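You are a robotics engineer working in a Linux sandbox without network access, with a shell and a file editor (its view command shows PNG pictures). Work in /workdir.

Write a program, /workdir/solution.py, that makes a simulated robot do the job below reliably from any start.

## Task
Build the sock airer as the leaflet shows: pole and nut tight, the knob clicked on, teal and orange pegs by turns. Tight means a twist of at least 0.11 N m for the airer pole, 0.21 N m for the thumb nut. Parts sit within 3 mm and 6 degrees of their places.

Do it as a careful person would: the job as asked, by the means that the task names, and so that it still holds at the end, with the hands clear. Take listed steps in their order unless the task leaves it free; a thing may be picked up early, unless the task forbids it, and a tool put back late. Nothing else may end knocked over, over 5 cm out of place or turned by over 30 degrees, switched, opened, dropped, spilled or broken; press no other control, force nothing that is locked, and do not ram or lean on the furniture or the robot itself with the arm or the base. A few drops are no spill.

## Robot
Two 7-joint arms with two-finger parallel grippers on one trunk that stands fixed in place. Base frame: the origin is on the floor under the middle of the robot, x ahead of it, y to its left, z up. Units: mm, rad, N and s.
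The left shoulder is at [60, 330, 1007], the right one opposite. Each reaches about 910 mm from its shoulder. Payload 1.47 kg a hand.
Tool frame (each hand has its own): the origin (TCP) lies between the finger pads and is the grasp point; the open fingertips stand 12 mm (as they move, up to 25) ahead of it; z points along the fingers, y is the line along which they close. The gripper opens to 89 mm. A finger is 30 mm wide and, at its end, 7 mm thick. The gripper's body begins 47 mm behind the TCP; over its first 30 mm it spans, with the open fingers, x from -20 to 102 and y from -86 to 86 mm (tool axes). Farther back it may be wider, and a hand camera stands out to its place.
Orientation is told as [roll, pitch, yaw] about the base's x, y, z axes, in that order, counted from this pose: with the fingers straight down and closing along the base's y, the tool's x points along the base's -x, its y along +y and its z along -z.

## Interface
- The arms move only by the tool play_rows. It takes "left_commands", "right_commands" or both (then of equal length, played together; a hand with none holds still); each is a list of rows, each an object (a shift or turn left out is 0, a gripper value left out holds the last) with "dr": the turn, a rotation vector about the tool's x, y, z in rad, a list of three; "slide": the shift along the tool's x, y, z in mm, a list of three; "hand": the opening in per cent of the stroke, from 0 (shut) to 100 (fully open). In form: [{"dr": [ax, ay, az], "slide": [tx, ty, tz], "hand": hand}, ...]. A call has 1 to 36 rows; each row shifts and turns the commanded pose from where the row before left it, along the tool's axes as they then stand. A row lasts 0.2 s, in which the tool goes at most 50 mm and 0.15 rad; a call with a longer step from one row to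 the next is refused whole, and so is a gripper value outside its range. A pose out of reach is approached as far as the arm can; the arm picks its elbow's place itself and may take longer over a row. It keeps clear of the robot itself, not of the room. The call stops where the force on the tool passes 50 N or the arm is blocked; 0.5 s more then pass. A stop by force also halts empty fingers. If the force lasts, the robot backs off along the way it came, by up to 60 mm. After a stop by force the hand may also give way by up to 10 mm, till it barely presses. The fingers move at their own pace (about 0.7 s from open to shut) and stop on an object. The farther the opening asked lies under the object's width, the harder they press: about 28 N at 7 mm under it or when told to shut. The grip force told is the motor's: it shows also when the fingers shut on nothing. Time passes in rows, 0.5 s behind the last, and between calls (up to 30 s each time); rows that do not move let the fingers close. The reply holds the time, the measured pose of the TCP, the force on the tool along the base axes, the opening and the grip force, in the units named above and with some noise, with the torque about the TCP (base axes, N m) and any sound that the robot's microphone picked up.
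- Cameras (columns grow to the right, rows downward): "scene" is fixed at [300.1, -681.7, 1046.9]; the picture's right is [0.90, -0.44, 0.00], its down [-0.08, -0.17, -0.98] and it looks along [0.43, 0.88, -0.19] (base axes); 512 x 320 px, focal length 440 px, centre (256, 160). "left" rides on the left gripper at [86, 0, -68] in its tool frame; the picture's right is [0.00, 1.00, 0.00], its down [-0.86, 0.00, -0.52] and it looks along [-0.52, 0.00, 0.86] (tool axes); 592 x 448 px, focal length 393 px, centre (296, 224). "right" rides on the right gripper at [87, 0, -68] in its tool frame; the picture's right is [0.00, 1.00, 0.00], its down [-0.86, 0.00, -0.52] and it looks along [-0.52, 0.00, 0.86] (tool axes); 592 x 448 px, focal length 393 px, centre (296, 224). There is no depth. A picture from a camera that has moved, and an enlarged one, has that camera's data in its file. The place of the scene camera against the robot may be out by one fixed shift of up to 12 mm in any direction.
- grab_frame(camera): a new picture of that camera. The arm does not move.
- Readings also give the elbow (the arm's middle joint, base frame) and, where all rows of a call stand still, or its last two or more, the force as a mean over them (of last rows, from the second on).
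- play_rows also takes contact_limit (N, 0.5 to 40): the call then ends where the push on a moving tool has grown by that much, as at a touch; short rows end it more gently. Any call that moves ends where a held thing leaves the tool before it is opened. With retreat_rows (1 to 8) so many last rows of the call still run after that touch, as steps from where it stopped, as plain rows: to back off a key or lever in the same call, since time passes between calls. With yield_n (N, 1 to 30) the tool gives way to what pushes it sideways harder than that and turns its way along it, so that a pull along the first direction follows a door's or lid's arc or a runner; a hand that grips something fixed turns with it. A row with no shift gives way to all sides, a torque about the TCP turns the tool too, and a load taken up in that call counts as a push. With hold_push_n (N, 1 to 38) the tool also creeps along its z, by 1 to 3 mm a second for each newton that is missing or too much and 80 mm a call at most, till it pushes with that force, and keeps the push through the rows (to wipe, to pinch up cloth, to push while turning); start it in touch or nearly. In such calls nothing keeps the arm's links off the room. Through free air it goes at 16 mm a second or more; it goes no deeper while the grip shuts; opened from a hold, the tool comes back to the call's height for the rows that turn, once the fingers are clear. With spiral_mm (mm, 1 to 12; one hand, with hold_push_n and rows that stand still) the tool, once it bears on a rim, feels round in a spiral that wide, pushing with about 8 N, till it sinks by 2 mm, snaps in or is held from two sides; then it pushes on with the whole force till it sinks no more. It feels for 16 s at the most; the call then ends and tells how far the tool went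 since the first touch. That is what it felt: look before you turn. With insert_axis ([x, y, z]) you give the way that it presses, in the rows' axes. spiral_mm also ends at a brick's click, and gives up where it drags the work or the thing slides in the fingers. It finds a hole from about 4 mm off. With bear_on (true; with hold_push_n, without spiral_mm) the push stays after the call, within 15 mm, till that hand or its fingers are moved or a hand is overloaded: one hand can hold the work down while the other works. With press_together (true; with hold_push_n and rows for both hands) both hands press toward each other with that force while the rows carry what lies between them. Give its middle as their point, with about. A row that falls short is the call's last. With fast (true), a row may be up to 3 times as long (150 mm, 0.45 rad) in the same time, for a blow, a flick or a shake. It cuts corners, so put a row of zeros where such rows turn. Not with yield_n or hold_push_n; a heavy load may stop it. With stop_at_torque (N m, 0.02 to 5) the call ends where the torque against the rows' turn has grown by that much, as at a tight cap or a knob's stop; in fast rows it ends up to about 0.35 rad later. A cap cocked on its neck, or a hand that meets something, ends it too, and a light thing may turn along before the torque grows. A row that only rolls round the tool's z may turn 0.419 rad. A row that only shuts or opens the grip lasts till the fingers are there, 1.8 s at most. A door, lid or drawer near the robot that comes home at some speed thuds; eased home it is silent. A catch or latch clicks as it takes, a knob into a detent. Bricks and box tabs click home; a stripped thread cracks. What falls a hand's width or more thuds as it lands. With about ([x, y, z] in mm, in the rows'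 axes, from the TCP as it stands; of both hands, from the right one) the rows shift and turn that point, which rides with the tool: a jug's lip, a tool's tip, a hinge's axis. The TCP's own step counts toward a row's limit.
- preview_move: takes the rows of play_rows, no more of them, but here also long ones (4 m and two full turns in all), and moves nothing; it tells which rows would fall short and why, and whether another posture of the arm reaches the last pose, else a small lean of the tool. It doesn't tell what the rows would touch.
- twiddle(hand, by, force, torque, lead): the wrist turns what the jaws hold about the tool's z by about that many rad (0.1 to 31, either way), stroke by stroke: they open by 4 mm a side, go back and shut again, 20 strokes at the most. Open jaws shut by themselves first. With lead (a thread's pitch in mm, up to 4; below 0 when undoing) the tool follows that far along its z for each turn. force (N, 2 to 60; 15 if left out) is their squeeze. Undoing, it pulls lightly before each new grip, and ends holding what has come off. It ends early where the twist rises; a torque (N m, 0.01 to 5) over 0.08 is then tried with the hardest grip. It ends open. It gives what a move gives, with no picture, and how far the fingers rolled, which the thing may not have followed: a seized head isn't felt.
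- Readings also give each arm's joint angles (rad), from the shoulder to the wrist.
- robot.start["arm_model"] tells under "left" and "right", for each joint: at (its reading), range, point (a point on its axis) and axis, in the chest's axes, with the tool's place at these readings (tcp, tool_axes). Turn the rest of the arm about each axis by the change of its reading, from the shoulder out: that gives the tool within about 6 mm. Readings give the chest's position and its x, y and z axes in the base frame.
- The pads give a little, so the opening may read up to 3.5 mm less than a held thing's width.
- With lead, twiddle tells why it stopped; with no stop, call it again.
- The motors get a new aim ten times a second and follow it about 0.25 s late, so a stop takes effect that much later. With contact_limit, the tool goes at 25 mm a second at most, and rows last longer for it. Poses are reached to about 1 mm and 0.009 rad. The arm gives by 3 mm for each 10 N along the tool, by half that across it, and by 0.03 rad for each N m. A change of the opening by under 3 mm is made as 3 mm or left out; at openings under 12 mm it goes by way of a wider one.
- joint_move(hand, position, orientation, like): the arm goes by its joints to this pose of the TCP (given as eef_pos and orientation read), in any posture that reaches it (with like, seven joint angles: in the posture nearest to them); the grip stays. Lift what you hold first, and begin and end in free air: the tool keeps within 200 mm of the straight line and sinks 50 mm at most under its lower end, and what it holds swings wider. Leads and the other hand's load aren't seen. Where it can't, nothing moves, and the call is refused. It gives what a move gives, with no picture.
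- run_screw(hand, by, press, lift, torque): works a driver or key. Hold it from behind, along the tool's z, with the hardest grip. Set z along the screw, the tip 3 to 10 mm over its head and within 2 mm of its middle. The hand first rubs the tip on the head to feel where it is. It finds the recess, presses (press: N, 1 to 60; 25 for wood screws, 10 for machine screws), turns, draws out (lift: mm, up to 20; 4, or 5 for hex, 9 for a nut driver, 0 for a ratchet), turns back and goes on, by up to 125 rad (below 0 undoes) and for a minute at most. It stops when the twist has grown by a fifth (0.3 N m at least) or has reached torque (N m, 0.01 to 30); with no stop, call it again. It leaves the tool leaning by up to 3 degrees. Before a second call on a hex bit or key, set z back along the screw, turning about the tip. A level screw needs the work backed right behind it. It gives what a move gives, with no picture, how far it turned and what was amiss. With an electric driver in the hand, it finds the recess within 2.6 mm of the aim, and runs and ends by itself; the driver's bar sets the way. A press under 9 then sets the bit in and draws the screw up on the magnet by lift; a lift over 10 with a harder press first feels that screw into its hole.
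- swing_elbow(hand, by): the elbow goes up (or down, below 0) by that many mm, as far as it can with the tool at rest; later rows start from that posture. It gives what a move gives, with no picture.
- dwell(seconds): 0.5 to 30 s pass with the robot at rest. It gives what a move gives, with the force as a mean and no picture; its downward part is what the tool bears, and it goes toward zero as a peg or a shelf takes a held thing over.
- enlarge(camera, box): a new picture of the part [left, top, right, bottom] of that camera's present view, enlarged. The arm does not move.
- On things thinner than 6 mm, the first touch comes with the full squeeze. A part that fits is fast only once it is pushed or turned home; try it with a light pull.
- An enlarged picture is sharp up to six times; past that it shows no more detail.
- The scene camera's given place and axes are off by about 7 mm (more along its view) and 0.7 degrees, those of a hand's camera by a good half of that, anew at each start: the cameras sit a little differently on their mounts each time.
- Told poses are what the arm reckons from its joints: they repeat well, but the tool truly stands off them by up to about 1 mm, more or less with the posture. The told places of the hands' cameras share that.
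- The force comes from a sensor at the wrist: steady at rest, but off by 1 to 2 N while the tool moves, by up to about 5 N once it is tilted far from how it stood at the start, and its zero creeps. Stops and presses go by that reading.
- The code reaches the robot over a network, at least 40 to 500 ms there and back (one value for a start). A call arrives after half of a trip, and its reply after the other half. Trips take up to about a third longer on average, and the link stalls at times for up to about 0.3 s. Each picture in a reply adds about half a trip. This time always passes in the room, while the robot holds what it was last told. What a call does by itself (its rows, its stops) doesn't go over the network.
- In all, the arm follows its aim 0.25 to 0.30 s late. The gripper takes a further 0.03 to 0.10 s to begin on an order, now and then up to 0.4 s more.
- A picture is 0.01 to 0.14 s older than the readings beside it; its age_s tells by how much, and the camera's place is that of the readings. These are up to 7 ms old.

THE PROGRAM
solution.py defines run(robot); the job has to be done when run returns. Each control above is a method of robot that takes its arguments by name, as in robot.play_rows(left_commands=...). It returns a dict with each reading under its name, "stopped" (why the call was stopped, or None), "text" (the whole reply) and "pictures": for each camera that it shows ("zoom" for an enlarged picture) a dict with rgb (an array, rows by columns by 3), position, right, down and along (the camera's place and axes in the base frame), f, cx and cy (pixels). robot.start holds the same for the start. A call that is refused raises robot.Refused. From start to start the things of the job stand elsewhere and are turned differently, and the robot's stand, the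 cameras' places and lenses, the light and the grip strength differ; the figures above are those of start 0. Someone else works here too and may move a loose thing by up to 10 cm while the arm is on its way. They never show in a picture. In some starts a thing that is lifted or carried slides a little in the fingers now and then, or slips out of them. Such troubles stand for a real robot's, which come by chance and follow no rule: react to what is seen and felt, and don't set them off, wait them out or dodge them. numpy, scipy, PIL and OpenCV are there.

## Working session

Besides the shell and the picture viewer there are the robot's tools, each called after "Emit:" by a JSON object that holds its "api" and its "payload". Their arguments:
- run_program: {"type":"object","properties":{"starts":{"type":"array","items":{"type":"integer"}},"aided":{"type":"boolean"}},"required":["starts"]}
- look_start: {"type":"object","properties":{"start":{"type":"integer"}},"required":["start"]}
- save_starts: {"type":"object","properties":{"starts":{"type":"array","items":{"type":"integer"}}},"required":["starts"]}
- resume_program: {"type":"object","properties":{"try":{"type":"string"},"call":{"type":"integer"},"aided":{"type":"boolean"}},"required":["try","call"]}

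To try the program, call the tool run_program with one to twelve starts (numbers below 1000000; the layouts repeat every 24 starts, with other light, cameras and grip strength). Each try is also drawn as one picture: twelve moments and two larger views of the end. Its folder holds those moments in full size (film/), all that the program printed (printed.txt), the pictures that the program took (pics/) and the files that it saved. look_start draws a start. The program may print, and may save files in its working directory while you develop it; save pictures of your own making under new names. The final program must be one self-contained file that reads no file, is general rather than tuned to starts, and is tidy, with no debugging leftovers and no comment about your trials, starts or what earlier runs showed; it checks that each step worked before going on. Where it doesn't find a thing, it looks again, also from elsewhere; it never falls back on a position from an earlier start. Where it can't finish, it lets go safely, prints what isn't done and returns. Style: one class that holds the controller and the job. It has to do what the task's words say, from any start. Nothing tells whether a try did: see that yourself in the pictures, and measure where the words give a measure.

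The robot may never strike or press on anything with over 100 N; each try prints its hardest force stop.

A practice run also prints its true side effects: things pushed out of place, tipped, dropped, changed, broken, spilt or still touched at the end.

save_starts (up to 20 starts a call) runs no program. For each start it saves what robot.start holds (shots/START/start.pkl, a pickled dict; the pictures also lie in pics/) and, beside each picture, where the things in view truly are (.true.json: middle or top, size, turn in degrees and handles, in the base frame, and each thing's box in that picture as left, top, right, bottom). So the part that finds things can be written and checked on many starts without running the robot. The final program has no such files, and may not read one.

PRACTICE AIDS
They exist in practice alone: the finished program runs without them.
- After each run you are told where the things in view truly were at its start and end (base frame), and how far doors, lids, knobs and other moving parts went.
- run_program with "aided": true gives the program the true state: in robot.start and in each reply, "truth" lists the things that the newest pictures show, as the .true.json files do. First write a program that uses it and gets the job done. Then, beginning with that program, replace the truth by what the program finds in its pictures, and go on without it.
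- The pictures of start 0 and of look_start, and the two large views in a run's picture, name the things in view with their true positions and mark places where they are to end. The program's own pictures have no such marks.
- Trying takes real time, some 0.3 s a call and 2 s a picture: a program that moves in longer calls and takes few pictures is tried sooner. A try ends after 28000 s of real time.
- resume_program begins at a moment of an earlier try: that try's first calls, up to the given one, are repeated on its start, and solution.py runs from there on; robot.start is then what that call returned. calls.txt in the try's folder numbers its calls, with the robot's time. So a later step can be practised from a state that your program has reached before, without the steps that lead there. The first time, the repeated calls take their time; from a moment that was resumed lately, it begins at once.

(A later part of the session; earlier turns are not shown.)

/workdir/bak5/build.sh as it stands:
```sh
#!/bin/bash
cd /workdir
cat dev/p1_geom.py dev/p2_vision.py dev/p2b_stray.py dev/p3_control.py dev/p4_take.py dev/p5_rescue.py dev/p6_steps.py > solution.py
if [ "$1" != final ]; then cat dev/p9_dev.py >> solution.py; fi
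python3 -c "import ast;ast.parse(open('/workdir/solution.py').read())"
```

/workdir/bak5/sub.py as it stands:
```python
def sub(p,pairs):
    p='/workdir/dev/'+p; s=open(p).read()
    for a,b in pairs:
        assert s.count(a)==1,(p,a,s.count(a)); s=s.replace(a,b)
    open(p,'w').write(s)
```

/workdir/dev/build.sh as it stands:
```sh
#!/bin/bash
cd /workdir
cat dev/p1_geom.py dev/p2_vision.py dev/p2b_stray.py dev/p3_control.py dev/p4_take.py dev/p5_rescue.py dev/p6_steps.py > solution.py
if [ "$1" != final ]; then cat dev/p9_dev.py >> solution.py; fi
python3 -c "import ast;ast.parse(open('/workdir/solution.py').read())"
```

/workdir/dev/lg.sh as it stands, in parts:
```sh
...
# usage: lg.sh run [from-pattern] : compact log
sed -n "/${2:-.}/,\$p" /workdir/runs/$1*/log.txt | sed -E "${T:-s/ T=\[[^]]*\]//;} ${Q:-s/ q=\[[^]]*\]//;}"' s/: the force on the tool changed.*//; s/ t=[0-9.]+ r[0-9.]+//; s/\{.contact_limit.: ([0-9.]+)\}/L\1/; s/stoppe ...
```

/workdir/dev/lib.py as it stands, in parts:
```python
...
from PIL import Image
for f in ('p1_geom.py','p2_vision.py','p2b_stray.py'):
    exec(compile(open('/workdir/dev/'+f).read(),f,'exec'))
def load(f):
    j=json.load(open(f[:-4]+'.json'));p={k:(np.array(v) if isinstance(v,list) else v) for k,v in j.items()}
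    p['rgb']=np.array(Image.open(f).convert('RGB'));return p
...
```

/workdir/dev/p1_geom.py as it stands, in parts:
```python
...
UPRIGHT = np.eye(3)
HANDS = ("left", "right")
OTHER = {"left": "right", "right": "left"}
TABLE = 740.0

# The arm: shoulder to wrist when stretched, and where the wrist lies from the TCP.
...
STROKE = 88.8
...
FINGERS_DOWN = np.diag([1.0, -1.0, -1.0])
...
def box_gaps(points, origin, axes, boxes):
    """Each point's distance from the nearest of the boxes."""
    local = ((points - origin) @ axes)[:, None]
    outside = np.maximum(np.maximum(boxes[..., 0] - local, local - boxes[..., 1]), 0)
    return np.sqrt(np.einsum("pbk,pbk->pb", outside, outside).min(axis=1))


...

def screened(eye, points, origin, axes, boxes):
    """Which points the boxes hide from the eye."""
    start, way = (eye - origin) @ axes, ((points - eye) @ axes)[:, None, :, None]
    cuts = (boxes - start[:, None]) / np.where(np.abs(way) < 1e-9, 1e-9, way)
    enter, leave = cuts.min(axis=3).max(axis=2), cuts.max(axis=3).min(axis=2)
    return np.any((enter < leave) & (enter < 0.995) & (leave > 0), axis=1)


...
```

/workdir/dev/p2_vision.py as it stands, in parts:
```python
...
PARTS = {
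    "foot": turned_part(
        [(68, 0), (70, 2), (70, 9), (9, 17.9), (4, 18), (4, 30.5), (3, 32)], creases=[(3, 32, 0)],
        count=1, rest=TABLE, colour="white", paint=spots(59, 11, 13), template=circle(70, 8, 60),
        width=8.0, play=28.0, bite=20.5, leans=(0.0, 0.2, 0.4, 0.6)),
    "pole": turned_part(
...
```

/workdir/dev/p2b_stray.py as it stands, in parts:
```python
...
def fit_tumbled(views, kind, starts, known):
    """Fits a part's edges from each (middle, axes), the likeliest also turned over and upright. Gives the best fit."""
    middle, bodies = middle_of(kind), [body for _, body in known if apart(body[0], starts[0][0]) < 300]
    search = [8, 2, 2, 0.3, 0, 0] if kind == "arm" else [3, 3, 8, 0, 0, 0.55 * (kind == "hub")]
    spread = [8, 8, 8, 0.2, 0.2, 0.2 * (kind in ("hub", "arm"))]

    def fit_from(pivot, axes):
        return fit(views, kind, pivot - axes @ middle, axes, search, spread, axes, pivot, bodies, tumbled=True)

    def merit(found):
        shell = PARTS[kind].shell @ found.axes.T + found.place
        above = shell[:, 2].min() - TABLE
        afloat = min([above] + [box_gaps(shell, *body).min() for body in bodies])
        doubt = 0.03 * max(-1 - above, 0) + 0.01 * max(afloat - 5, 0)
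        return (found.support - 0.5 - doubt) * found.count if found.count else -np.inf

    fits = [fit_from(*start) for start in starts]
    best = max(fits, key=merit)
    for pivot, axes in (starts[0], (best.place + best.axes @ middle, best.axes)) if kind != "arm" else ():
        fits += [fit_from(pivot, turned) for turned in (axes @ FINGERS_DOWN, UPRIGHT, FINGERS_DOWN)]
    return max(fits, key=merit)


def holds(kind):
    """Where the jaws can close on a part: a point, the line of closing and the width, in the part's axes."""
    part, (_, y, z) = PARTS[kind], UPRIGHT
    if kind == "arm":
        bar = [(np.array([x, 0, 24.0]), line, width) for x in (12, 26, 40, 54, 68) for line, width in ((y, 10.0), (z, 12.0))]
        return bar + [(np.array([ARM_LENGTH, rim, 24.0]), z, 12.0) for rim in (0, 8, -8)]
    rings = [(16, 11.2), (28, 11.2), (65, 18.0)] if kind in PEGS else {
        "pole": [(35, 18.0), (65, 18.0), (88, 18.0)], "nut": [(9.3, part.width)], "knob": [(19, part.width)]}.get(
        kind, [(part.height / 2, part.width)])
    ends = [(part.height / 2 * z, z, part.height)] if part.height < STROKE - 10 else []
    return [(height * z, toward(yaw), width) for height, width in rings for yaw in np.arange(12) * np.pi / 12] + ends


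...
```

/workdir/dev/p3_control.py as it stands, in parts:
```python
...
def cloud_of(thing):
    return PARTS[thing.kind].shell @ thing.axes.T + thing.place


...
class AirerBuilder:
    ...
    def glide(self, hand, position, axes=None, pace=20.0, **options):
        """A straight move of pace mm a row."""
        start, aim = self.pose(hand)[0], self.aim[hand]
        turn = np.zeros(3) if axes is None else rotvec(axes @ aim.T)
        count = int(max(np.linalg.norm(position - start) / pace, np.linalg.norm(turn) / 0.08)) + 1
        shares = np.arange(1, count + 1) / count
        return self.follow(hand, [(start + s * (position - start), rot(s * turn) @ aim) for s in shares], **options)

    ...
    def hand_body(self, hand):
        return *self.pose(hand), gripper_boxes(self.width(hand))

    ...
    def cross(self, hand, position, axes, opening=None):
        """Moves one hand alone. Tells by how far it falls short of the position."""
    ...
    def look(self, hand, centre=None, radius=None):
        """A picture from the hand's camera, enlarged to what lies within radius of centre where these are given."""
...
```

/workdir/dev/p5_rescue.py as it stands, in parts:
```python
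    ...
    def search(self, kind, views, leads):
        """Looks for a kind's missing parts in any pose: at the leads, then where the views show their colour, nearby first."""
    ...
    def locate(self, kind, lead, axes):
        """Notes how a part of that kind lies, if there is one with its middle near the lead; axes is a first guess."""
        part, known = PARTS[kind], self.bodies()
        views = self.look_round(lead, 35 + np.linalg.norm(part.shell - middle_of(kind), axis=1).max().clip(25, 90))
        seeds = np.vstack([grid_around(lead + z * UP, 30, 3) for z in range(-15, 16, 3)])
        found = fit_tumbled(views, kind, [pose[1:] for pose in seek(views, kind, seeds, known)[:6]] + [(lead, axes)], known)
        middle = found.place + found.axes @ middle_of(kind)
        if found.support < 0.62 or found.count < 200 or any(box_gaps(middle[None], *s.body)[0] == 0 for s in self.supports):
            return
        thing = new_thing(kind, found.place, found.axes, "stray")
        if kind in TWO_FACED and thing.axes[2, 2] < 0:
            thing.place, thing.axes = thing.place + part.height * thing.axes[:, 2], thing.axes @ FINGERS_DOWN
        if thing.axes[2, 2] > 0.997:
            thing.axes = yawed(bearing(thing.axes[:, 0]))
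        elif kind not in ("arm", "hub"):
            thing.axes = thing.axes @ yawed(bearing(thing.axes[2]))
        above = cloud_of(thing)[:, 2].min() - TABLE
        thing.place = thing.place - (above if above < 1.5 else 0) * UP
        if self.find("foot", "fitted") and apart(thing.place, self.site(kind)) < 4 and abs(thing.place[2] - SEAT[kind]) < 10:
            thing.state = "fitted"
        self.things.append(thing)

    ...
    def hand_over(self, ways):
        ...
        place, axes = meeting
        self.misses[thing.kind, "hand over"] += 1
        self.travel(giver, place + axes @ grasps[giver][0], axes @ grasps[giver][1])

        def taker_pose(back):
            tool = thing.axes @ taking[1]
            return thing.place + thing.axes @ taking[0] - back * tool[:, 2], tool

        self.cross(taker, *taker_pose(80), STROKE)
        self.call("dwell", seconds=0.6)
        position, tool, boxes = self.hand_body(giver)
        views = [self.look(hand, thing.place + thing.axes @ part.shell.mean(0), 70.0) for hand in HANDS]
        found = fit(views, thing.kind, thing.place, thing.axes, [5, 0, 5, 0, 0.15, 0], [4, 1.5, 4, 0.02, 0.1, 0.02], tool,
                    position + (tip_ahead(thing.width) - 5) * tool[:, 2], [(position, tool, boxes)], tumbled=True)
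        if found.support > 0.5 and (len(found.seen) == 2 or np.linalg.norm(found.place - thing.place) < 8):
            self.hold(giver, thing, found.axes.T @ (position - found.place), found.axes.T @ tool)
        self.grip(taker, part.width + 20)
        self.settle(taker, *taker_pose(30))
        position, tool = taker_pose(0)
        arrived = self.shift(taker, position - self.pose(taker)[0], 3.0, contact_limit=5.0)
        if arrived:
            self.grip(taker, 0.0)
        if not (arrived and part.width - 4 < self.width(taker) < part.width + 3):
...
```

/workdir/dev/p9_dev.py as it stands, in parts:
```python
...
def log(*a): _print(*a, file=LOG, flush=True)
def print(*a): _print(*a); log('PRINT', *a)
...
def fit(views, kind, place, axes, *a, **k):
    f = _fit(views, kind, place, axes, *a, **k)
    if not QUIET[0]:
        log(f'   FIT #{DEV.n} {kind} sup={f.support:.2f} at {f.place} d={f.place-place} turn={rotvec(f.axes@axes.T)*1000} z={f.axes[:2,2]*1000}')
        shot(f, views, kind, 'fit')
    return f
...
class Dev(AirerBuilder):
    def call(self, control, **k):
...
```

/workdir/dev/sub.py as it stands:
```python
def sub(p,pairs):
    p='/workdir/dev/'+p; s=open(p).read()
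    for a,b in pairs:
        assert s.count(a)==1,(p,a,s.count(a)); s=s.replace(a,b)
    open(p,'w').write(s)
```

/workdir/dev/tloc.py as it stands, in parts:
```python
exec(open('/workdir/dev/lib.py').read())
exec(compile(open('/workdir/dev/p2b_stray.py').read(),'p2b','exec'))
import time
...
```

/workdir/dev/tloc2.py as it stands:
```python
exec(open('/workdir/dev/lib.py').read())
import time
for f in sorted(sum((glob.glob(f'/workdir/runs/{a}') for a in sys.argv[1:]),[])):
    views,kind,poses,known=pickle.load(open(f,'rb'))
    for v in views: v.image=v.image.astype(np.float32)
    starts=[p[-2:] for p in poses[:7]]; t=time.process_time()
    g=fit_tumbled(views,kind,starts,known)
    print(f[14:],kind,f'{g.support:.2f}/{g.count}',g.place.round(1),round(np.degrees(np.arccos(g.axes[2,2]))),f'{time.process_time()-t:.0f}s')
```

View /tmp/a.png

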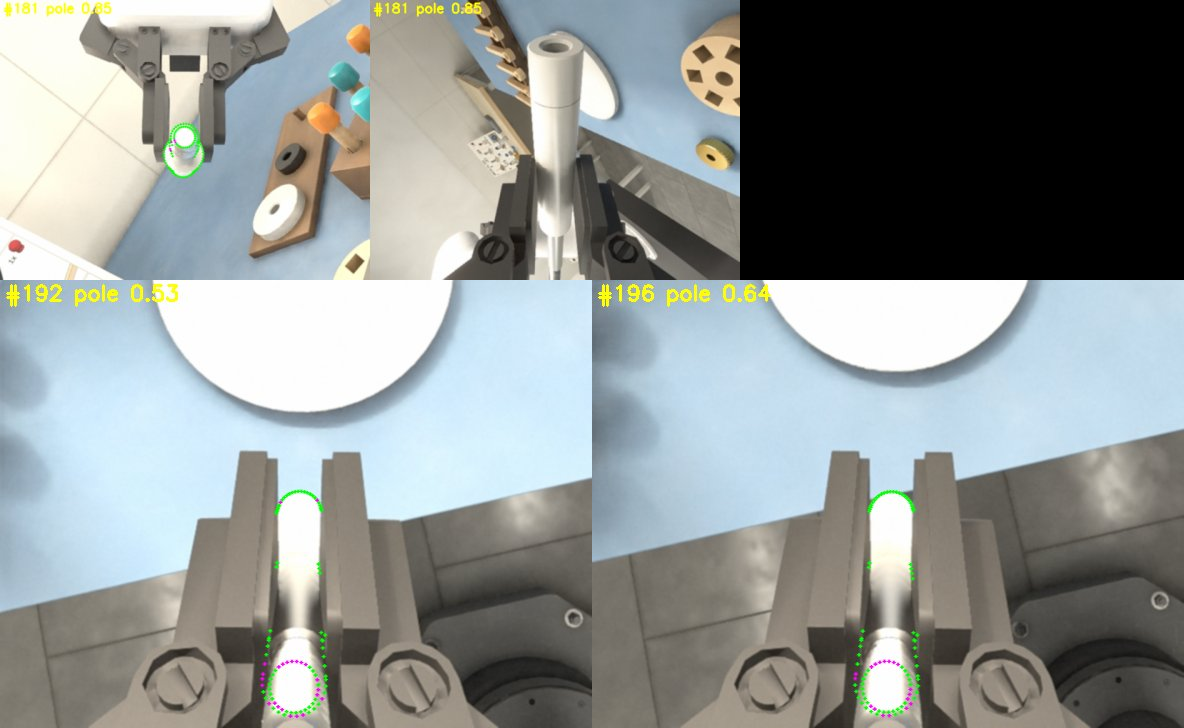

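```bash
cd /workdir && cat > /tmp/e1.py <<'EOF'
exec(open('/workdir/dev/sub.py').read())
sub('p1_geom.py',[("TABLE = 740.0\n","TABLE, TABLE_EDGE = 740.0, 490.0\n"),
('''def screened(eye''','''def over_table(points):
    """The height of the lowest point that doesn't hang past the table's front edge."""
    return points[points[:, 0] > TABLE_EDGE, 2].min(initial=points[:, 2].max()) - TABLE


def screened(eye''')])
sub('p2b_stray.py',[('''[3, 3, 8, 0, 0, 0.55 * (kind == "hub")]''','''[3, 3, max(8, PARTS[kind].height / 6), 0, 0, 0.55 * (kind == "hub")]'''),
('''        above = shell[:, 2].min() - TABLE
        afloat = min([above] + [box_gaps(shell, *body).min() for body in bodies])
        doubt = 0.03 * max(-1 - above, 0) + 0.01 * max(afloat - 5, 0)
''','''        afloat = min([over_table(shell)] + [box_gaps(shell, *body).min() for body in bodies])
        doubt = 0.03 * max(-1 - afloat, 0) + 0.01 * max(afloat - 5, 0)
''')])
sub('p5_rescue.py',[('''        above = cloud_of(thing)[:, 2].min() - TABLE
''','''        above = over_table(cloud_of(thing))
'''),
('''        self.cross(taker, *taker_pose(80), STROKE)
        self.call("dwell", seconds=0.6)
        position, tool, boxes = self.hand_body(giver)
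        views = [self.look(hand, thing.place + thing.axes @ part.shell.mean(0), 70.0) for hand in HANDS]
''','''        self.cross(taker, *taker_pose(130), STROKE)
        views = []
        for hand, back in ((giver, 130), (taker, 130), (taker, 60)):
            self.glide(taker, *taker_pose(back), still=3)
            views.append(self.look(hand, thing.place + thing.axes @ part.shell.mean(0), 70.0))
        position, tool, boxes = self.hand_body(giver)
'''),
("(len(found.seen) == 2 or","(len(found.seen) > 1 or")])
EOF
python3 /tmp/e1.py; python3 dev/tloc2.py '043_start217/loc_*.pkl'; cat > /tmp/t2.py <<'EOF'
exec(open('/workdir/dev/lib.py').read())
from multiprocessing import Pool
def job(f):
    try: views,kind,poses,known=pickle.load(open(f,'rb'))
    except Exception as e: return f,None
    for v in views: v.image=v.image.astype(np.float32)
    g=fit_tumbled(views,kind,[p[-2:] for p in poses[:7]],known)
    return f,(kind,g.support,g.count,g.place)
old={}
for d in sorted(glob.glob('/workdir/runs/03[2-4]*')+glob.glob('/workdir/runs/042*')):
    if not os.path.exists(d+'/log.txt'): continue
    for l in open(d+'/log.txt'):
        m=re.search(r'LOC #(\d+) .*sup=([\d.]+)/(\d+) at \[([^\]]*)\]',l)
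        if m and os.path.exists(f'{d}/loc_{int(m[1]):04d}.pkl') and (float(m[2])>.4): old[f'{d}/loc_{int(m[1]):04d}.pkl']=(float(m[2]),int(m[3]),np.array(m[4].split(),float))
print(len(old))
for f,r in Pool(os.cpu_count()).map(job,list(old)):
    if r and (abs(r[1]-old[f][0])>.06 or np.linalg.norm(r[3]-old[f][2])>3): print(f[14:],r[0],old[f][0],old[f][1],old[f][2],'->',round(r[1],2),r[2],r[3].round(1))
EOF
nproc; OMP_NUM_THREADS=1 timeout 560 python3 /tmp/t2.py
```

```text
043_start217/loc_0138.pkl pole 0.66/406 [581.8 172.7 764.3] 99 4s
043_start217/loc_0153.pkl pole 0.46/816 [572.5 165.  761.3] 97 4s
043_start217/loc_0168.pkl pole 0.65/706 [581.7 172.9 765. ] 99 4s
043_start217/loc_0231.pkl pole 0.71/833 [ 597.1 -302.   749.1] 90 5s
2
99
032_start55/loc_0426.pkl arm 0.51 530 [705.1  82.7 772.3] -> 0.76 513 [712.1  76.1 771. ]
032_start60/loc_0665.pkl orange peg 0.71 119 [ 707.4 -185.1  774.7] -> 0.81 133 [ 709.7 -180.3  748.2]
032_start61/loc_0163.pkl bush 0.98 473 [ 829.4 -118.5  757.7] -> 0.98 468 [ 829.4 -118.5  747.7]
032_start61/loc_0638.pkl disc 0.41 471 [882.5 285.5 767.6] -> 0.47 634 [892.2 283.5 768.3]
032_start61/loc_0703.pkl disc 0.46 631 [891.4 300.2 766.7] -> 0.47 634 [892.6 289.5 768.6]
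033_start63/loc_0134.pkl pole 0.45 564 [611.1 -24.3 762.8] -> 0.61 516 [628.9 -21.6 758.4]
033_start64/loc_0597.pkl teal peg 0.51 642 [591.4  -7.9 739.1] -> 0.45 639 [591.3  -8.3 739.3]
042_start242/loc_0424.pkl orange peg 0.61 456 [ 702.3 -138.8  747.9] -> 0.85 458 [ 717.3 -122.7  744.3]
042_start250/loc_0103.pkl orange peg 0.46 323 [648.3 486.  772.1] -> 0.43 314 [649.4 486.6 762.1]
042_start250/loc_0494.pkl orange peg 0.42 431 [ 692.9 -194.5  857. ] -> 0.94 411 [ 693.7 -195.2  743.9]
042_start250/loc_0611.pkl orange peg 0.61 450 [ 693.3 -196.3  873.8] -> 0.94 432 [ 693.3 -194.5  744.2]
042_start250/loc_0626.pkl orange peg 0.62 449 [ 693.4 -196.2  873.8] -> 0.96 418 [ 693.5 -194.8  744.2]
042_start250/loc_0697.pkl orange peg 0.67 55 [ 708.8 -160.7  774. ] -> 0.55 110 [ 702.  -156.2  787.4]
042_start250/loc_0749.pkl orange peg 0.41 441 [ 696.7 -194.7  855.9] -> 0.59 452 [ 693.8 -196.8  873.6]
```

```bash
cd /workdir && cat > /tmp/e1.py <<'EOF'
exec(open('/workdir/dev/sub.py').read())
s=open('/workdir/dev/p2b_stray.py').read()
a=s.index('    def fit_from(pivot, axes):'); b=s.index('\n\ndef holds(kind)')
s=s[:a]+'''    def fit_from(pivot, axes):
        """A fit that has the part in the table or in the air loses support."""
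        found = fit(views, kind, pivot - axes @ middle, axes, search, spread, axes, pivot, bodies, tumbled=True)
        shell = PARTS[kind].shell @ found.axes.T + found.place
        afloat = min([over_table(shell)] + [box_gaps(shell, *body).min() for body in bodies])
        found.support -= 0.03 * max(-1.5 - afloat, 0) + 0.01 * max(afloat - 5, 0)
        return found

    def merit(found):
        return (found.support - 0.5) * found.count if found.count else -np.inf

    best = max((fit_from(*start) for start in starts), key=merit)
    again = [(best.place + best.axes @ middle, best.axes)]
    if kind != "arm":
        again += [(pivot, turned) for pivot, axes in again + starts[:1] for turned in (axes @ FINGERS_DOWN, UPRIGHT, FINGERS_DOWN)]
    return max([best] + [fit_from(*start) for start in again], key=merit)
'''+s[b:]
open('/workdir/dev/p2b_stray.py','w').write(s)
EOF
python3 /tmp/e1.py; python3 dev/tloc2.py '043_start217/loc_01*.pkl'; OMP_NUM_THREADS=1 timeout 560 python3 /tmp/t2.py | grep -v "042_start2[45]"
```

```text
043_start217/loc_0138.pkl pole 0.66/406 [581.8 172.7 764.3] 99 4s
043_start217/loc_0153.pkl pole 0.59/935 [582.3 173.7 765.7] 99 4s
043_start217/loc_0168.pkl pole 0.65/706 [581.7 172.9 765. ] 99 4s
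99
032_start55/loc_0426.pkl arm 0.51 530 [705.1  82.7 772.3] -> 0.76 513 [712.1  76.1 771. ]
032_start60/loc_0665.pkl orange peg 0.71 119 [ 707.4 -185.1  774.7] -> 0.7 122 [ 709.6 -180.1  747.4]
032_start61/loc_0163.pkl bush 0.98 473 [ 829.4 -118.5  757.7] -> 0.98 468 [ 829.4 -118.5  747.7]
032_start61/loc_0638.pkl disc 0.41 471 [882.5 285.5 767.6] -> 0.47 634 [892.2 283.5 768.3]
032_start61/loc_0703.pkl disc 0.46 631 [891.4 300.2 766.7] -> 0.47 634 [892.6 289.5 768.6]
033_start63/loc_0134.pkl pole 0.45 564 [611.1 -24.3 762.8] -> 0.51 516 [628.9 -21.6 758.4]
033_start64/loc_0597.pkl teal peg 0.51 642 [591.4  -7.9 739.1] -> 0.35 647 [591.5  -7.7 738.5]
```

```bash
cd /workdir && cat > /tmp/e1.py <<'EOF'
exec(open('/workdir/dev/sub.py').read())
sub('p5_rescue.py',[('''        if found.support < 0.62 or found.count < 200 or any(box_gaps(middle[None], *s.body)[0] == 0 for s in self.supports):
            return
''','''        inside = any(box_gaps(middle[None], *support.body)[0] == 0 for support in self.supports)
        if found.support < (0.56 if kind == "pole" else 0.62) or found.count < 200 or inside:
            return
''')])
EOF
python3 /tmp/e1.py; cat > dev/opts.py <<'EOF'
STOP=99;RETRY=True;AFTER=''
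DROPS={'pole':.3,'bush':.15,'hub':.2,'arm':.4,'disc':.15,'nut':.15,'knob':.2,'teal peg':.25,'orange peg':.25}
EOF
dev/build.sh; cp dev/p*.py bak7/
```

```text
(no output)
```

Emit:
{"api": "run_program", "payload": {"starts": [226,250,253,247,207,201,213,240]}}

```text
start 226: the program ran to its end; ended at 1242 s after 438 calls; force stops 5, the hardest at 74 N; side effects: none; picture: runs/044_start226/film.png
truly, at the start (base frame, mm): airer foot middle [711.0, 163.0, 756.0], turned -63.0 degrees; bearing bush middle [796.0, -61.0, 753.0], turned -81.0 degrees; airer hub middle [678.0, -20.0, 752.0], turned -84.0 degrees; airer arm middle [583.0, 402.0, 762.0], turned -58.0 degrees; dolly peg middle [654.0, -116.0, 781.0], turned -90.0 degrees; airer arm middle [619.0, 424.0, 762.0], turned -58.0 degrees; dolly peg middle [653.0, -156.0, 781.0], turned -90.0 degrees; airer arm middle [654.0, 446.0, 762.0], turned -58.0 degrees; dolly peg middle [653.0, -196.0, 781.0], turned -90.0 degrees; airer arm middle [690.0, 468.0, 762.0], turned -58.0 degrees; dolly peg middle [694.0, -116.0, 781.0], turned -90.0 degrees; airer arm middle [726.0, 490.0, 762.0], turned -58.0 degrees; dolly peg middle [693.0, -156.0, 781.0], turned -90.0 degrees; airer arm middle [762.0, 512.0, 762.0], turned -58.0 degrees; dolly peg middle [693.0, -196.0, 781.0], turned -90.0 degrees; clamp disc middle [786.0, 4.0, 753.0], turned -81.0 degrees
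truly, at the end (base frame, mm): airer foot middle [612.0, 211.0, 756.0], turned -59.0 degrees; bearing bush middle [612.0, 212.0, 868.0], turned -90.0 degrees; airer hub middle [613.0, 211.0, 885.0], turned -103.0 degrees; airer arm middle [596.0, 142.0, 892.0], turned -103.0 degrees; airer arm middle [629.0, 280.0, 892.0], turned 77.0 degrees; airer arm middle [664.0, 162.0, 892.0], turned -43.0 degrees; dolly peg middle [653.0, -196.0, 781.0], turned -90.0 degrees; airer arm middle [561.0, 259.0, 892.0], turned 137.0 degrees; airer arm middle [545.0, 191.0, 892.0], turned -163.0 degrees; airer arm middle [680.0, 231.0, 892.0], turned 17.0 degrees; clamp disc middle [613.0, 211.0, 914.0], turned -91.0 degrees; airer pole middle [612.0, 211.0, 851.0], turned -52.0 degrees; thumb nut middle [536.0, 42.0, 747.0], turned -72.0 degrees; top knob middle [527.0, -96.0, 755.0], turned -77.0 degrees; arm rest middle [664.0, 471.0, 752.0], turned -58.0 degrees
Setback while trying to fit the disc: the disc slipped out of the fingers.
Setback while trying to fit the disc: the left hand was stopped on its way.
Setback while trying to fit the disc: the left hand was stopped on its way.
Setback while trying to fit the disc: the left hand was stopped on its way.
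Setback while trying to fit the disc: the left hand was stopped on its way.
Setback while trying to fit the disc: the left hand was stopped on its way.
FAILED fit the disc
real 1136 cpu 63

start 250: the program ran to its end; ended at 2156 s after 757 calls; force stops 0; side effects: airer pole on the floor; picture: runs/044_start250/film.png
truly, at the start (base frame, mm): airer foot middle [711.0, 163.0, 756.0], turned -63.0 degrees; bearing bush middle [796.0, -61.0, 753.0], turned -81.0 degrees; airer hub middle [678.0, -20.0, 752.0], turned -84.0 degrees; airer arm middle [583.0, 402.0, 762.0], turned -58.0 degrees; dolly peg middle [654.0, -116.0, 781.0], turned -90.0 degrees; airer arm middle [619.0, 424.0, 762.0], turned -58.0 degrees; dolly peg middle [653.0, -156.0, 781.0], turned -90.0 degrees; airer arm middle [654.0, 446.0, 762.0], turned -58.0 degrees; dolly peg middle [653.0, -196.0, 781.0], turned -90.0 degrees; airer arm middle [690.0, 468.0, 762.0], turned -58.0 degrees; dolly peg middle [694.0, -116.0, 781.0], turned -90.0 degrees; airer arm middle [726.0, 490.0, 762.0], turned -58.0 degrees; dolly peg middle [693.0, -156.0, 781.0], turned -90.0 degrees; airer arm middle [762.0, 512.0, 762.0], turned -58.0 degrees; dolly peg middle [693.0, -196.0, 781.0], turned -90.0 degrees; clamp disc middle [786.0, 4.0, 753.0], turned -81.0 degrees
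truly, at the end (base frame, mm): airer foot middle [589.0, 220.0, 756.0], turned -59.0 degrees; bearing bush middle [796.0, -61.0, 753.0], turned -81.0 degrees; airer hub middle [678.0, -20.0, 752.0], turned -84.0 degrees; airer arm middle [583.0, 402.0, 762.0], turned -58.0 degrees; dolly peg middle [654.0, -116.0, 781.0], turned -90.0 degrees; airer arm middle [619.0, 424.0, 762.0], turned -58.0 degrees; dolly peg middle [653.0, -156.0, 781.0], turned -90.0 degrees; airer arm middle [654.0, 446.0, 762.0], turned -58.0 degrees; dolly peg middle [653.0, -196.0, 781.0], turned -90.0 degrees; airer arm middle [690.0, 468.0, 762.0], turned -58.0 degrees; dolly peg middle [694.0, -116.0, 781.0], turned -90.0 degrees; airer arm middle [726.0, 490.0, 762.0], turned -58.0 degrees; dolly peg middle [693.0, -156.0, 781.0], turned -90.0 degrees; airer arm middle [762.0, 512.0, 762.0], turned -58.0 degrees; dolly peg middle [693.0, -196.0, 781.0], turned -90.0 degrees; clamp disc middle [786.0, 4.0, 753.0], turned -81.0 degrees
Setback while trying to screw on the pole: the pole slipped out of the fingers.
Setback while trying to screw on the pole: the pole slipped out of the fingers.
Setback while trying to screw on the pole: no loose pole is to be seen.
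Setback while trying to screw on the pole: no loose pole is to be seen.
Setback while trying to screw on the pole: no loose pole is to be seen.
Setback while trying to screw on the pole: no loose pole is to be seen.
FAILED screw on the pole
real 1784 cpu 370

start 253: the program ran to its end; ended at 1528 s after 562 calls; force stops 0; side effects: none; picture: runs/044_start253/film.png
truly, at the start (base frame, mm): airer foot middle [702.0, 182.0, 756.0], turned -123.0 degrees; bearing bush middle [829.0, -117.0, 753.0], turned -114.0 degrees; airer hub middle [622.0, 20.0, 752.0], turned -98.0 degrees; airer arm middle [577.0, 402.0, 762.0], turned -70.0 degrees; dolly peg middle [631.0, -133.0, 781.0], turned -94.0 degrees; airer arm middle [616.0, 416.0, 762.0], turned -70.0 degrees; dolly peg middle [628.0, -173.0, 781.0], turned -94.0 degrees; airer arm middle [656.0, 431.0, 762.0], turned -70.0 degrees; dolly peg middle [626.0, -213.0, 781.0], turned -94.0 degrees; airer arm middle [695.0, 445.0, 762.0], turned -70.0 degrees; dolly peg middle [671.0, -136.0, 781.0], turned -94.0 degrees; airer arm middle [735.0, 459.0, 762.0], turned -70.0 degrees; dolly peg middle [668.0, -176.0, 781.0], turned -94.0 degrees; airer arm middle [774.0, 474.0, 762.0], turned -70.0 degrees; dolly peg middle [666.0, -216.0, 781.0], turned -94.0 degrees; clamp disc middle [855.0, -58.0, 753.0], turned -114.0 degrees
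truly, at the end (base frame, mm): airer foot middle [609.0, 181.0, 756.0], turned -122.0 degrees; airer hub middle [609.0, 182.0, 885.0], turned -107.0 degrees; airer arm middle [588.0, 115.0, 894.0], turned -108.0 degrees; dolly peg middle [575.0, 72.0, 889.0], turned -92.0 degrees; airer arm middle [631.0, 249.0, 894.0], turned 72.0 degrees; dolly peg middle [644.0, 290.0, 889.0], turned -73.0 degrees; airer arm middle [657.0, 130.0, 894.0], turned -47.0 degrees; dolly peg middle [532.0, 265.0, 889.0], turned -49.0 degrees; airer arm middle [562.0, 233.0, 894.0], turned 133.0 degrees; dolly peg middle [498.0, 156.0, 890.0], turned -77.0 degrees; airer arm middle [541.0, 166.0, 895.0], turned -167.0 degrees; dolly peg middle [721.0, 207.0, 889.0], turned -64.0 degrees; airer arm middle [678.0, 197.0, 894.0], turned 12.0 degrees; dolly peg middle [687.0, 97.0, 889.0], turned -79.0 degrees; clamp disc middle [609.0, 182.0, 914.0], turned -67.0 degrees; airer pole middle [609.0, 181.0, 851.0], turned -83.0 degrees
Setback while trying to fit the hub: the hub slipped out of the fingers.
real 1737 cpu 102

start 247: the program ran to its end; ended at 3343 s after 1133 calls; force stops 0; side effects: airer arm5 on the floor; picture: runs/044_start247/film.png
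truly, at the start (base frame, mm): airer foot middle [732.0, 170.0, 756.0], turned -96.0 degrees; bearing bush middle [791.0, -39.0, 753.0], turned -86.0 degrees; airer hub middle [666.0, 16.0, 752.0], turned -127.0 degrees; airer arm middle [585.0, 434.0, 762.0], turned -79.0 degrees; dolly peg middle [639.0, -110.0, 781.0], turned -72.0 degrees; airer arm middle [626.0, 443.0, 762.0], turned -79.0 degrees; dolly peg middle [651.0, -149.0, 781.0], turned -72.0 degrees; airer arm middle [667.0, 451.0, 762.0], turned -79.0 degrees; dolly peg middle [663.0, -187.0, 781.0], turned -72.0 degrees; airer arm middle [708.0, 459.0, 762.0], turned -79.0 degrees; dolly peg middle [677.0, -98.0, 781.0], turned -72.0 degrees; airer arm middle [750.0, 467.0, 762.0], turned -79.0 degrees; dolly peg middle [689.0, -136.0, 781.0], turned -72.0 degrees; airer arm middle [791.0, 475.0, 762.0], turned -79.0 degrees; dolly peg middle [701.0, -174.0, 781.0], turned -72.0 degrees; clamp disc middle [786.0, 25.0, 753.0], turned -86.0 degrees
truly, at the end (base frame, mm): airer foot middle [580.0, 260.0, 756.0], turned -65.0 degrees; bearing bush middle [580.0, 260.0, 868.0], turned -118.0 degrees; airer hub middle [580.0, 261.0, 885.0], turned -99.0 degrees; airer arm middle [568.0, 191.0, 892.0], turned -99.0 degrees; dolly peg middle [639.0, -110.0, 781.0], turned -72.0 degrees; airer arm middle [591.0, 331.0, 892.0], turned 81.0 degrees; dolly peg middle [651.0, -149.0, 781.0], turned -72.0 degrees; airer arm middle [514.0, 236.0, 892.0], turned -159.0 degrees; airer arm middle [646.0, 286.0, 892.0], turned 21.0 degrees; dolly peg middle [677.0, -98.0, 781.0], turned -72.0 degrees; airer arm middle [634.0, 216.0, 892.0], turned -39.0 degrees; dolly peg middle [689.0, -136.0, 781.0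], turned -72.0 degrees; clamp disc middle [786.0, 25.0, 753.0], turned -86.0 degrees; airer pole middle [580.0, 260.0, 851.0], turned -54.0 degrees; thumb nut middle [542.0, -52.0, 747.0], turned -63.0 degrees; top knob middle [594.0, -18.0, 755.0], turned -87.0 degrees
Setback while trying to screw on the pole: the pole isn't where it was.
Setback while trying to screw on the pole: the pole isn't where it was.
Setback while trying to screw on the pole: no loose pole is to be seen.
Setback while trying to fit the bush: the bush slipped out of the fingers.
Setback while trying to fit the arms: the arm slipped out of the fingers.
Setback while trying to fit the arms: the arm slipped out of the fingers.
Setback while trying to fit the arms: no loose arm is to be seen.
Setback while trying to fit the arms: no loose arm is to be seen.
Setback while trying to fit the arms: no loose arm is to be seen.
Setback while trying to fit the arms: no loose arm is to be seen.
Setback while trying to fit the arms: no loose arm is to be seen.
FAILED fit the arms
real 3015 cpu 529

start 207: the program ran to its end; ended at 4043 s after 1370 calls; force stops 0; side effects: airer disc on the floor; picture: runs/044_start207/film.png
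truly, at the start (base frame, mm): airer foot middle [744.0, 175.0, 756.0], turned -73.0 degrees; bearing bush middle [794.0, -44.0, 753.0], turned -78.0 degrees; airer hub middle [649.0, 30.0, 752.0], turned -102.0 degrees; airer arm middle [576.0, 514.0, 762.0], turned -97.0 degrees; dolly peg middle [645.0, -141.0, 781.0], turned -99.0 degrees; airer arm middle [618.0, 509.0, 762.0], turned -97.0 degrees; dolly peg middle [639.0, -181.0, 781.0], turned -99.0 degrees; airer arm middle [659.0, 504.0, 762.0], turned -97.0 degrees; dolly peg middle [632.0, -220.0, 781.0], turned -99.0 degrees; airer arm middle [701.0, 499.0, 762.0], turned -97.0 degrees; dolly peg middle [685.0, -148.0, 781.0], turned -99.0 degrees; airer arm middle [743.0, 494.0, 762.0], turned -97.0 degrees; dolly peg middle [678.0, -187.0, 781.0], turned -99.0 degrees; airer arm middle [784.0, 488.0, 762.0], turned -97.0 degrees; dolly peg middle [672.0, -226.0, 781.0], turned -99.0 degrees; clamp disc middle [781.0, 20.0, 753.0], turned -78.0 degrees
truly, at the end (base frame, mm): airer foot middle [610.0, 179.0, 756.0], turned -75.0 degrees; airer hub middle [610.0, 179.0, 885.0], turned -100.0 degrees; airer arm middle [622.0, 249.0, 892.0], turned 80.0 degrees; dolly peg middle [645.0, -141.0, 781.0], turned -99.0 degrees; airer arm middle [665.0, 134.0, 892.0], turned -40.0 degrees; airer arm middle [556.0, 224.0, 892.0], turned 140.0 degrees; dolly peg middle [632.0, -220.0, 781.0], turned -99.0 degrees; airer arm middle [598.0, 109.0, 892.0], turned -100.0 degrees; dolly peg middle [685.0, -148.0, 781.0], turned -99.0 degrees; airer arm middle [544.0, 154.0, 892.0], turned -159.0 degrees; airer arm middle [676.0, 204.0, 892.0], turned 20.0 degrees; airer pole middle [610.0, 179.0, 851.0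], turned -57.0 degrees; thumb nut middle [540.0, -11.0, 747.0], turned -66.0 degrees; top knob middle [681.0, -73.0, 755.0], turned -125.0 degrees; arm rest middle [682.0, 516.0, 752.0], turned -97.0 degrees
Setback while trying to fit the bush: the bush slipped out of the fingers.
Setback while trying to fit the arms: the arm slipped out of the fingers.
Setback while trying to fit the disc: the disc slipped out of the fingers.
Setback while trying to fit the disc: no loose disc is to be seen.
Setback while trying to fit the disc: no loose disc is to be seen.
Setback while trying to fit the disc: no loose disc is to be seen.
Setback while trying to fit the disc: no loose disc is to be seen.
Setback while trying to fit the disc: no loose disc is to be seen.
FAILED fit the disc
real 3500 cpu 493

start 201: the program ran to its end; ended at 2074 s after 735 calls; force stops 0; side effects: none; picture: runs/044_start201/film.png
truly, at the start (base frame, mm): airer foot middle [715.0, 234.0, 756.0], turned -76.0 degrees; bearing bush middle [828.0, 17.0, 753.0], turned -81.0 degrees; airer hub middle [594.0, 45.0, 752.0], turned -95.0 degrees; airer arm middle [575.0, 432.0, 762.0], turned -91.0 degrees; dolly peg middle [634.0, -130.0, 781.0], turned -61.0 degrees; airer arm middle [617.0, 432.0, 762.0], turned -91.0 degrees; dolly peg middle [653.0, -165.0, 781.0], turned -61.0 degrees; airer arm middle [659.0, 431.0, 762.0], turned -91.0 degrees; dolly peg middle [672.0, -200.0, 781.0], turned -61.0 degrees; airer arm middle [701.0, 430.0, 762.0], turned -91.0 degrees; dolly peg middle [669.0, -111.0, 781.0], turned -61.0 degrees; airer arm middle [743.0, 430.0, 762.0], turned -91.0 degrees; dolly peg middle [688.0, -146.0, 781.0], turned -61.0 degrees;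 airer arm middle [785.0, 429.0, 762.0], turned -91.0 degrees; dolly peg middle [708.0, -181.0, 781.0], turned -61.0 degrees; clamp disc middle [818.0, 81.0, 753.0], turned -81.0 degrees
truly, at the end (base frame, mm): airer foot middle [591.0, 261.0, 756.0], turned -75.0 degrees; bearing bush middle [591.0, 261.0, 868.0], turned -44.0 degrees; airer hub middle [591.0, 261.0, 885.0], turned -155.0 degrees; airer arm middle [585.0, 191.0, 894.0], turned -95.0 degrees; dolly peg middle [634.0, -130.0, 781.0], turned -61.0 degrees; airer arm middle [596.0, 331.0, 897.0], turned 85.0 degrees; dolly peg middle [653.0, -165.0, 781.0], turned -61.0 degrees; airer arm middle [527.0, 231.0, 894.0], turned -155.0 degrees; dolly peg middle [596.0, 16.0, 747.0], turned 118.0 degrees; airer arm middle [654.0, 291.0, 896.0], turned 25.0 degrees; dolly peg middle [669.0, -111.0, 781.0], turned -61.0 degrees; airer arm middle [649.0, 221.0, 895.0], turned -35.0 degrees; dolly peg middle [688.0, -146.0, 781.0], turned -61.0 degrees; airer arm middle [533.0, 301.0, 896.0], turned 145.0 degrees; dolly peg middle [487.0, 213.0, 889.0], turned -86.0 degrees; clamp disc middle [591.0, 261.0, 914.0], turned -80.0 degrees
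Setback while trying to fit the bush: the bush slipped out of the fingers.
Setback while trying to fit the hub: the hub slipped out of the fingers.
Setback while trying to fit the pegs: the orange peg slipped out of the fingers.
Setback while trying to fit the pegs: the teal peg slipped out of the fingers.
Setback while trying to fit the pegs: an arm brushed against something.
Setback while trying to fit the pegs: an arm brushed against something.
Setback while trying to fit the pegs: an arm brushed against something.
Setback while trying to fit the pegs: an arm brushed against something.
Setback while trying to fit the pegs: an arm brushed against something.
FAILED fit the pegs
real 2094 cpu 204

start 213: the program ran to its end; ended at 1420 s after 528 calls; force stops 0; side effects: none; picture: runs/044_start213/film.png
truly, at the start (base frame, mm): airer foot middle [692.0, 192.0, 756.0], turned -60.0 degrees; bearing bush middle [806.0, -111.0, 753.0], turned -74.0 degrees; airer hub middle [631.0, 28.0, 752.0], turned -117.0 degrees; airer arm middle [594.0, 473.0, 762.0], turned -99.0 degrees; dolly peg middle [652.0, -124.0, 781.0], turned -101.0 degrees; airer arm middle [635.0, 466.0, 762.0], turned -99.0 degrees; dolly peg middle [644.0, -163.0, 781.0], turned -101.0 degrees; airer arm middle [677.0, 460.0, 762.0], turned -99.0 degrees; dolly peg middle [637.0, -203.0, 781.0], turned -101.0 degrees; airer arm middle [718.0, 454.0, 762.0], turned -99.0 degrees; dolly peg middle [691.0, -132.0, 781.0], turned -101.0 degrees; airer arm middle [760.0, 447.0, 762.0], turned -99.0 degrees; dolly peg middle [684.0, -171.0, 781.0], turned -101.0 degrees; airer arm middle [801.0, 441.0, 762.0], turned -99.0 degrees; dolly peg middle [676.0, -210.0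, 781.0], turned -101.0 degrees; clamp disc middle [788.0, -49.0, 753.0], turned -74.0 degrees
truly, at the end (base frame, mm): airer foot middle [611.0, 190.0, 756.0], turned -61.0 degrees; airer hub middle [611.0, 191.0, 885.0], turned -106.0 degrees; airer arm middle [679.0, 208.0, 894.0], turned 14.0 degrees; dolly peg middle [579.0, 80.0, 889.0], turned -124.0 degrees; airer arm middle [592.0, 123.0, 894.0], turned -106.0 degrees; dolly peg middle [691.0, 108.0, 889.0], turned -106.0 degrees; airer arm middle [630.0, 258.0, 894.0], turned 74.0 degrees; dolly peg middle [723.0, 219.0, 889.0], turned -85.0 degrees; airer arm middle [543.0, 173.0, 894.0], turned -166.0 degrees; dolly peg middle [500.0, 163.0, 889.0], turned -103.0 degrees; airer arm middle [660.0, 140.0, 894.0], turned -46.0 degrees; dolly peg middle [531.0, 273.0, 888.0], turned -71.0 degrees; airer arm middle [562.0, 241.0, 894.0], turned 134.0 degrees; dolly peg middle [643.0, 302.0, 889.0], turned -36.0 degrees; clamp disc middle [611.0, 191.0, 914.0], turned -70.0 degrees; airer pole middle [611.0, 190.0, 851.0], turned -38.0 degrees
Setback while trying to click on the knob: the knob doesn't go home.
Setback while trying to fit the pegs: the teal peg slipped out of the fingers.
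real 1581 cpu 57

start 240: the program ran to its end; ended at 2627 s after 926 calls; force stops 0; side effects: none; picture: runs/044_start240/film.png
truly, at the start (base frame, mm): airer foot middle [732.0, 185.0, 756.0], turned -97.0 degrees; bearing bush middle [795.0, -60.0, 753.0], turned -78.0 degrees; airer hub middle [614.0, -10.0, 752.0], turned -104.0 degrees; airer arm middle [555.0, 367.0, 762.0], turned -86.0 degrees; dolly peg middle [650.0, -127.0, 781.0], turned -106.0 degrees; airer arm middle [597.0, 370.0, 762.0], turned -86.0 degrees; dolly peg middle [639.0, -165.0, 781.0], turned -106.0 degrees; airer arm middle [639.0, 372.0, 762.0], turned -86.0 degrees; dolly peg middle [628.0, -204.0, 781.0], turned -106.0 degrees; airer arm middle [681.0, 375.0, 762.0], turned -86.0 degrees; dolly peg middle [689.0, -137.0, 781.0], turned -106.0 degrees; airer arm middle [723.0, 378.0, 762.0], turned -86.0 degrees; dolly peg middle [678.0, -176.0, 781.0], turned -106.0 degrees; airer arm middle [765.0, 381.0, 762.0], turned -86.0 degrees; dolly peg middle [667.0, -214.0, 781.0], turned -106.0 degrees; clamp disc middle [781.0, 4.0, 753.0], turned -78.0 degrees
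truly, at the end (base frame, mm): airer foot middle [620.0, 190.0, 756.0], turned -98.0 degrees; bearing bush middle [620.0, 190.0, 868.0], turned -94.0 degrees; airer hub middle [620.0, 190.0, 885.0], turned -166.0 degrees; airer arm middle [670.0, 139.0, 895.0], turned -46.0 degrees; dolly peg middle [590.0, 79.0, 889.0], turned -122.0 degrees; airer arm middle [602.0, 122.0, 894.0], turned -105.0 degrees; dolly peg middle [701.0, 106.0, 890.0], turned -109.0 degrees; airer arm middle [640.0, 257.0, 895.0], turned 74.0 degrees; dolly peg middle [731.0, 218.0, 889.0], turned -45.0 degrees; airer arm middle [572.0, 240.0, 894.0], turned 134.0 degrees; dolly peg middle [510.0, 162.0, 890.0], turned -98.0 degrees; airer arm middle [553.0, 173.0, 895.0], turned -166.0 degrees; dolly peg middle [541.0, 272.0, 889.0], turned -72.0 degrees; airer arm middle [689.0, 207.0, 894.0], turned 14.0 degrees; dolly peg middle [653.0, 300.0, 890.0], turned -41.0 degrees; clamp disc middle [619.0, 190.0, 914.0], turned -89.0 degrees
Setback while trying to screw on the pole: the pole doesn't go home.
Setback while trying to fit the bush: the bush slipped out of the fingers.
Setback while trying to fit the hub: the hub slipped out of the fingers.
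Setback while trying to fit the arms: the arm slipped out of the fingers.
Setback while trying to fit the pegs: the teal peg slipped out of the fingers.
real 2620 cpu 218
```

```bash
cd /workdir
f=runs/044_start226/log.txt; n=$(grep -n "disc slipped" $f | head -1 | cut -d: -f1); sed -n "$((n-3)),\$p" $f | grep -E "DROP|PRINT|LOC|SEARCH|SNATCH|stopped|force|CHECK" | sed -E 's/ T=\[[^]]*\]//; s/ t=[0-9.]+ r[0-9.]+//' | cut -c1-260 | head -12; echo; m=$(grep -n "stopped on its way" $f | head -1 | cut -d: -f1); sed -n "$((m-4)),$((m-1))p" $f | sed -E 's/ T=\[[^]]*\]//; s/ t=[0-9.]+ r[0-9.]+//' | cut -c1-330
```

```text
DROP disc at [607.39 208.88 977.6 ]
PRINT Setback while trying to fit the disc: the disc slipped out of the fingers.
CHECK step 6 call 304
   SEARCH disc []
#330 play_15 l p=[510.2, 244.1, 898.8] F=[-0.9, 0.6, 13.2] w=90.0/2 q=[1.1 0.5 -0.9 2.9 -0.1 -1.3 0.4]   stops so far: 1, the hardest at 74 N stopped in row 14 (left hand): the force on the tool passed its limit at 74 N (the readings are from after the stop); 
PRINT Setback while trying to fit the disc: the left hand was stopped on its way.
CHECK step 6 call 331
   SEARCH disc []
#355 play_16 l p=[503.3, 234.6, 912.4] F=[-1.1, 0.4, 4.1] w=88.8/0 q=[0.5 0.3 -0.3 2.9 -0.0 -1.2 0.1]   stops so far: 2, the hardest at 74 N stopped in row 14 (left hand): the force on the tool passed its limit at 58 N (the readings are from after the stop); t
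PRINT Setback while trying to fit the disc: the left hand was stopped on its way.
CHECK step 6 call 356
   SEARCH disc []

#328 play_14 l p=[672.8, 233.8, 1029.8] F=[-2.0, 0.9, -0.8] w=88.8/0 q=[0.1 0.1 0.1 2.2 0.2 0.1 -0.2]   
   STOCK [] [('teal', 654, -116), ('knob', 528, -96), ('nut', 536, 40), ('teal', 654, -196), ('teal', 694, -156), ('oran', 654, -156), ('oran', 694, -196), ('oran', 694, -116)] missing ['disc']
   SEARCH disc []
#330 play_15 l p=[510.2, 244.1, 898.8] F=[-0.9, 0.6, 13.2] w=90.0/2 q=[1.1 0.5 -0.9 2.9 -0.1 -1.3 0.4]   stops so far: 1, the hardest at 74 N stopped in row 14 (left hand): the force on the tool passed its limit at 74 N (the readings are from after the stop); the commanded pose is now the measured one
```

```bash
cd /workdir && f=runs/044_start201/log.txt; n=$(grep -n "teal peg slipped" $f | head -1 | cut -d: -f1); sed -n "$((n-1)),\$p" $f | grep -E "DROP|PRINT|LOC|SEARCH|SNATCH|leant|CHECK" | sed -E 's/ T=\[[^]]*\]//; s/ t=[0-9.]+ r[0-9.]+//' | cut -c1-300 | head -9; m=$(grep -n "brushed" $f | head -1 | cut -d: -f1); sed -n "$((m-4)),$((m-2))p" $f | sed -E 's/ T=\[[^]]*\]//; s/ t=[0-9.]+ r[0-9.]+//' | cut -c1-200
```

```text
PRINT Setback while trying to fit the pegs: the teal peg slipped out of the fingers.
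CHECK step 9 call 638
   SEARCH teal peg []
   LOC #692 teal peg sup=0.88/632 at [566.2 100.5 744.6] tilt=86 low=739.2
   SNATCH teal peg [566.21 100.48 745.45]
   SNATCH -> True
#701 play_21 r p=[593.2, -106.9, 938.3] F=[3.7, 2.7, -0.3] w=88.8/0 q=[2.2 -2.0 -1.8 1.8 -2.4 -0.5 -0.8] held=[727.52  52.6  942.32]  the right wrist leant on something, up to 19 N stops so far: 1 stopped in row 19 (right hand): the arm was blocked; the commanded pose is now the measured one
PRINT Setback while trying to fit the pegs: an arm brushed against something.
PRINT Setback while trying to fit the pegs: an arm brushed against something.
   OVER? teal peg
#699 play_33 l p=[691.8, 56.2, 954.5] F=[-1.3, -2.3, 0.7] w=10.8/28 q=[-0.2 0.7 0.4 1.4 0.9 1.1 -0.1] held=[727.7   52.49 942.15]  
#700 play_34 r p=[580.5, -196.0, 1079.4] F=[2.4, 1.3, 1.1] w=88.8/0 q=[1.5 -0.9 -1.3 2.4 -3.1 0.3 1.1] held=[727.8   52.39 942.05]  
```

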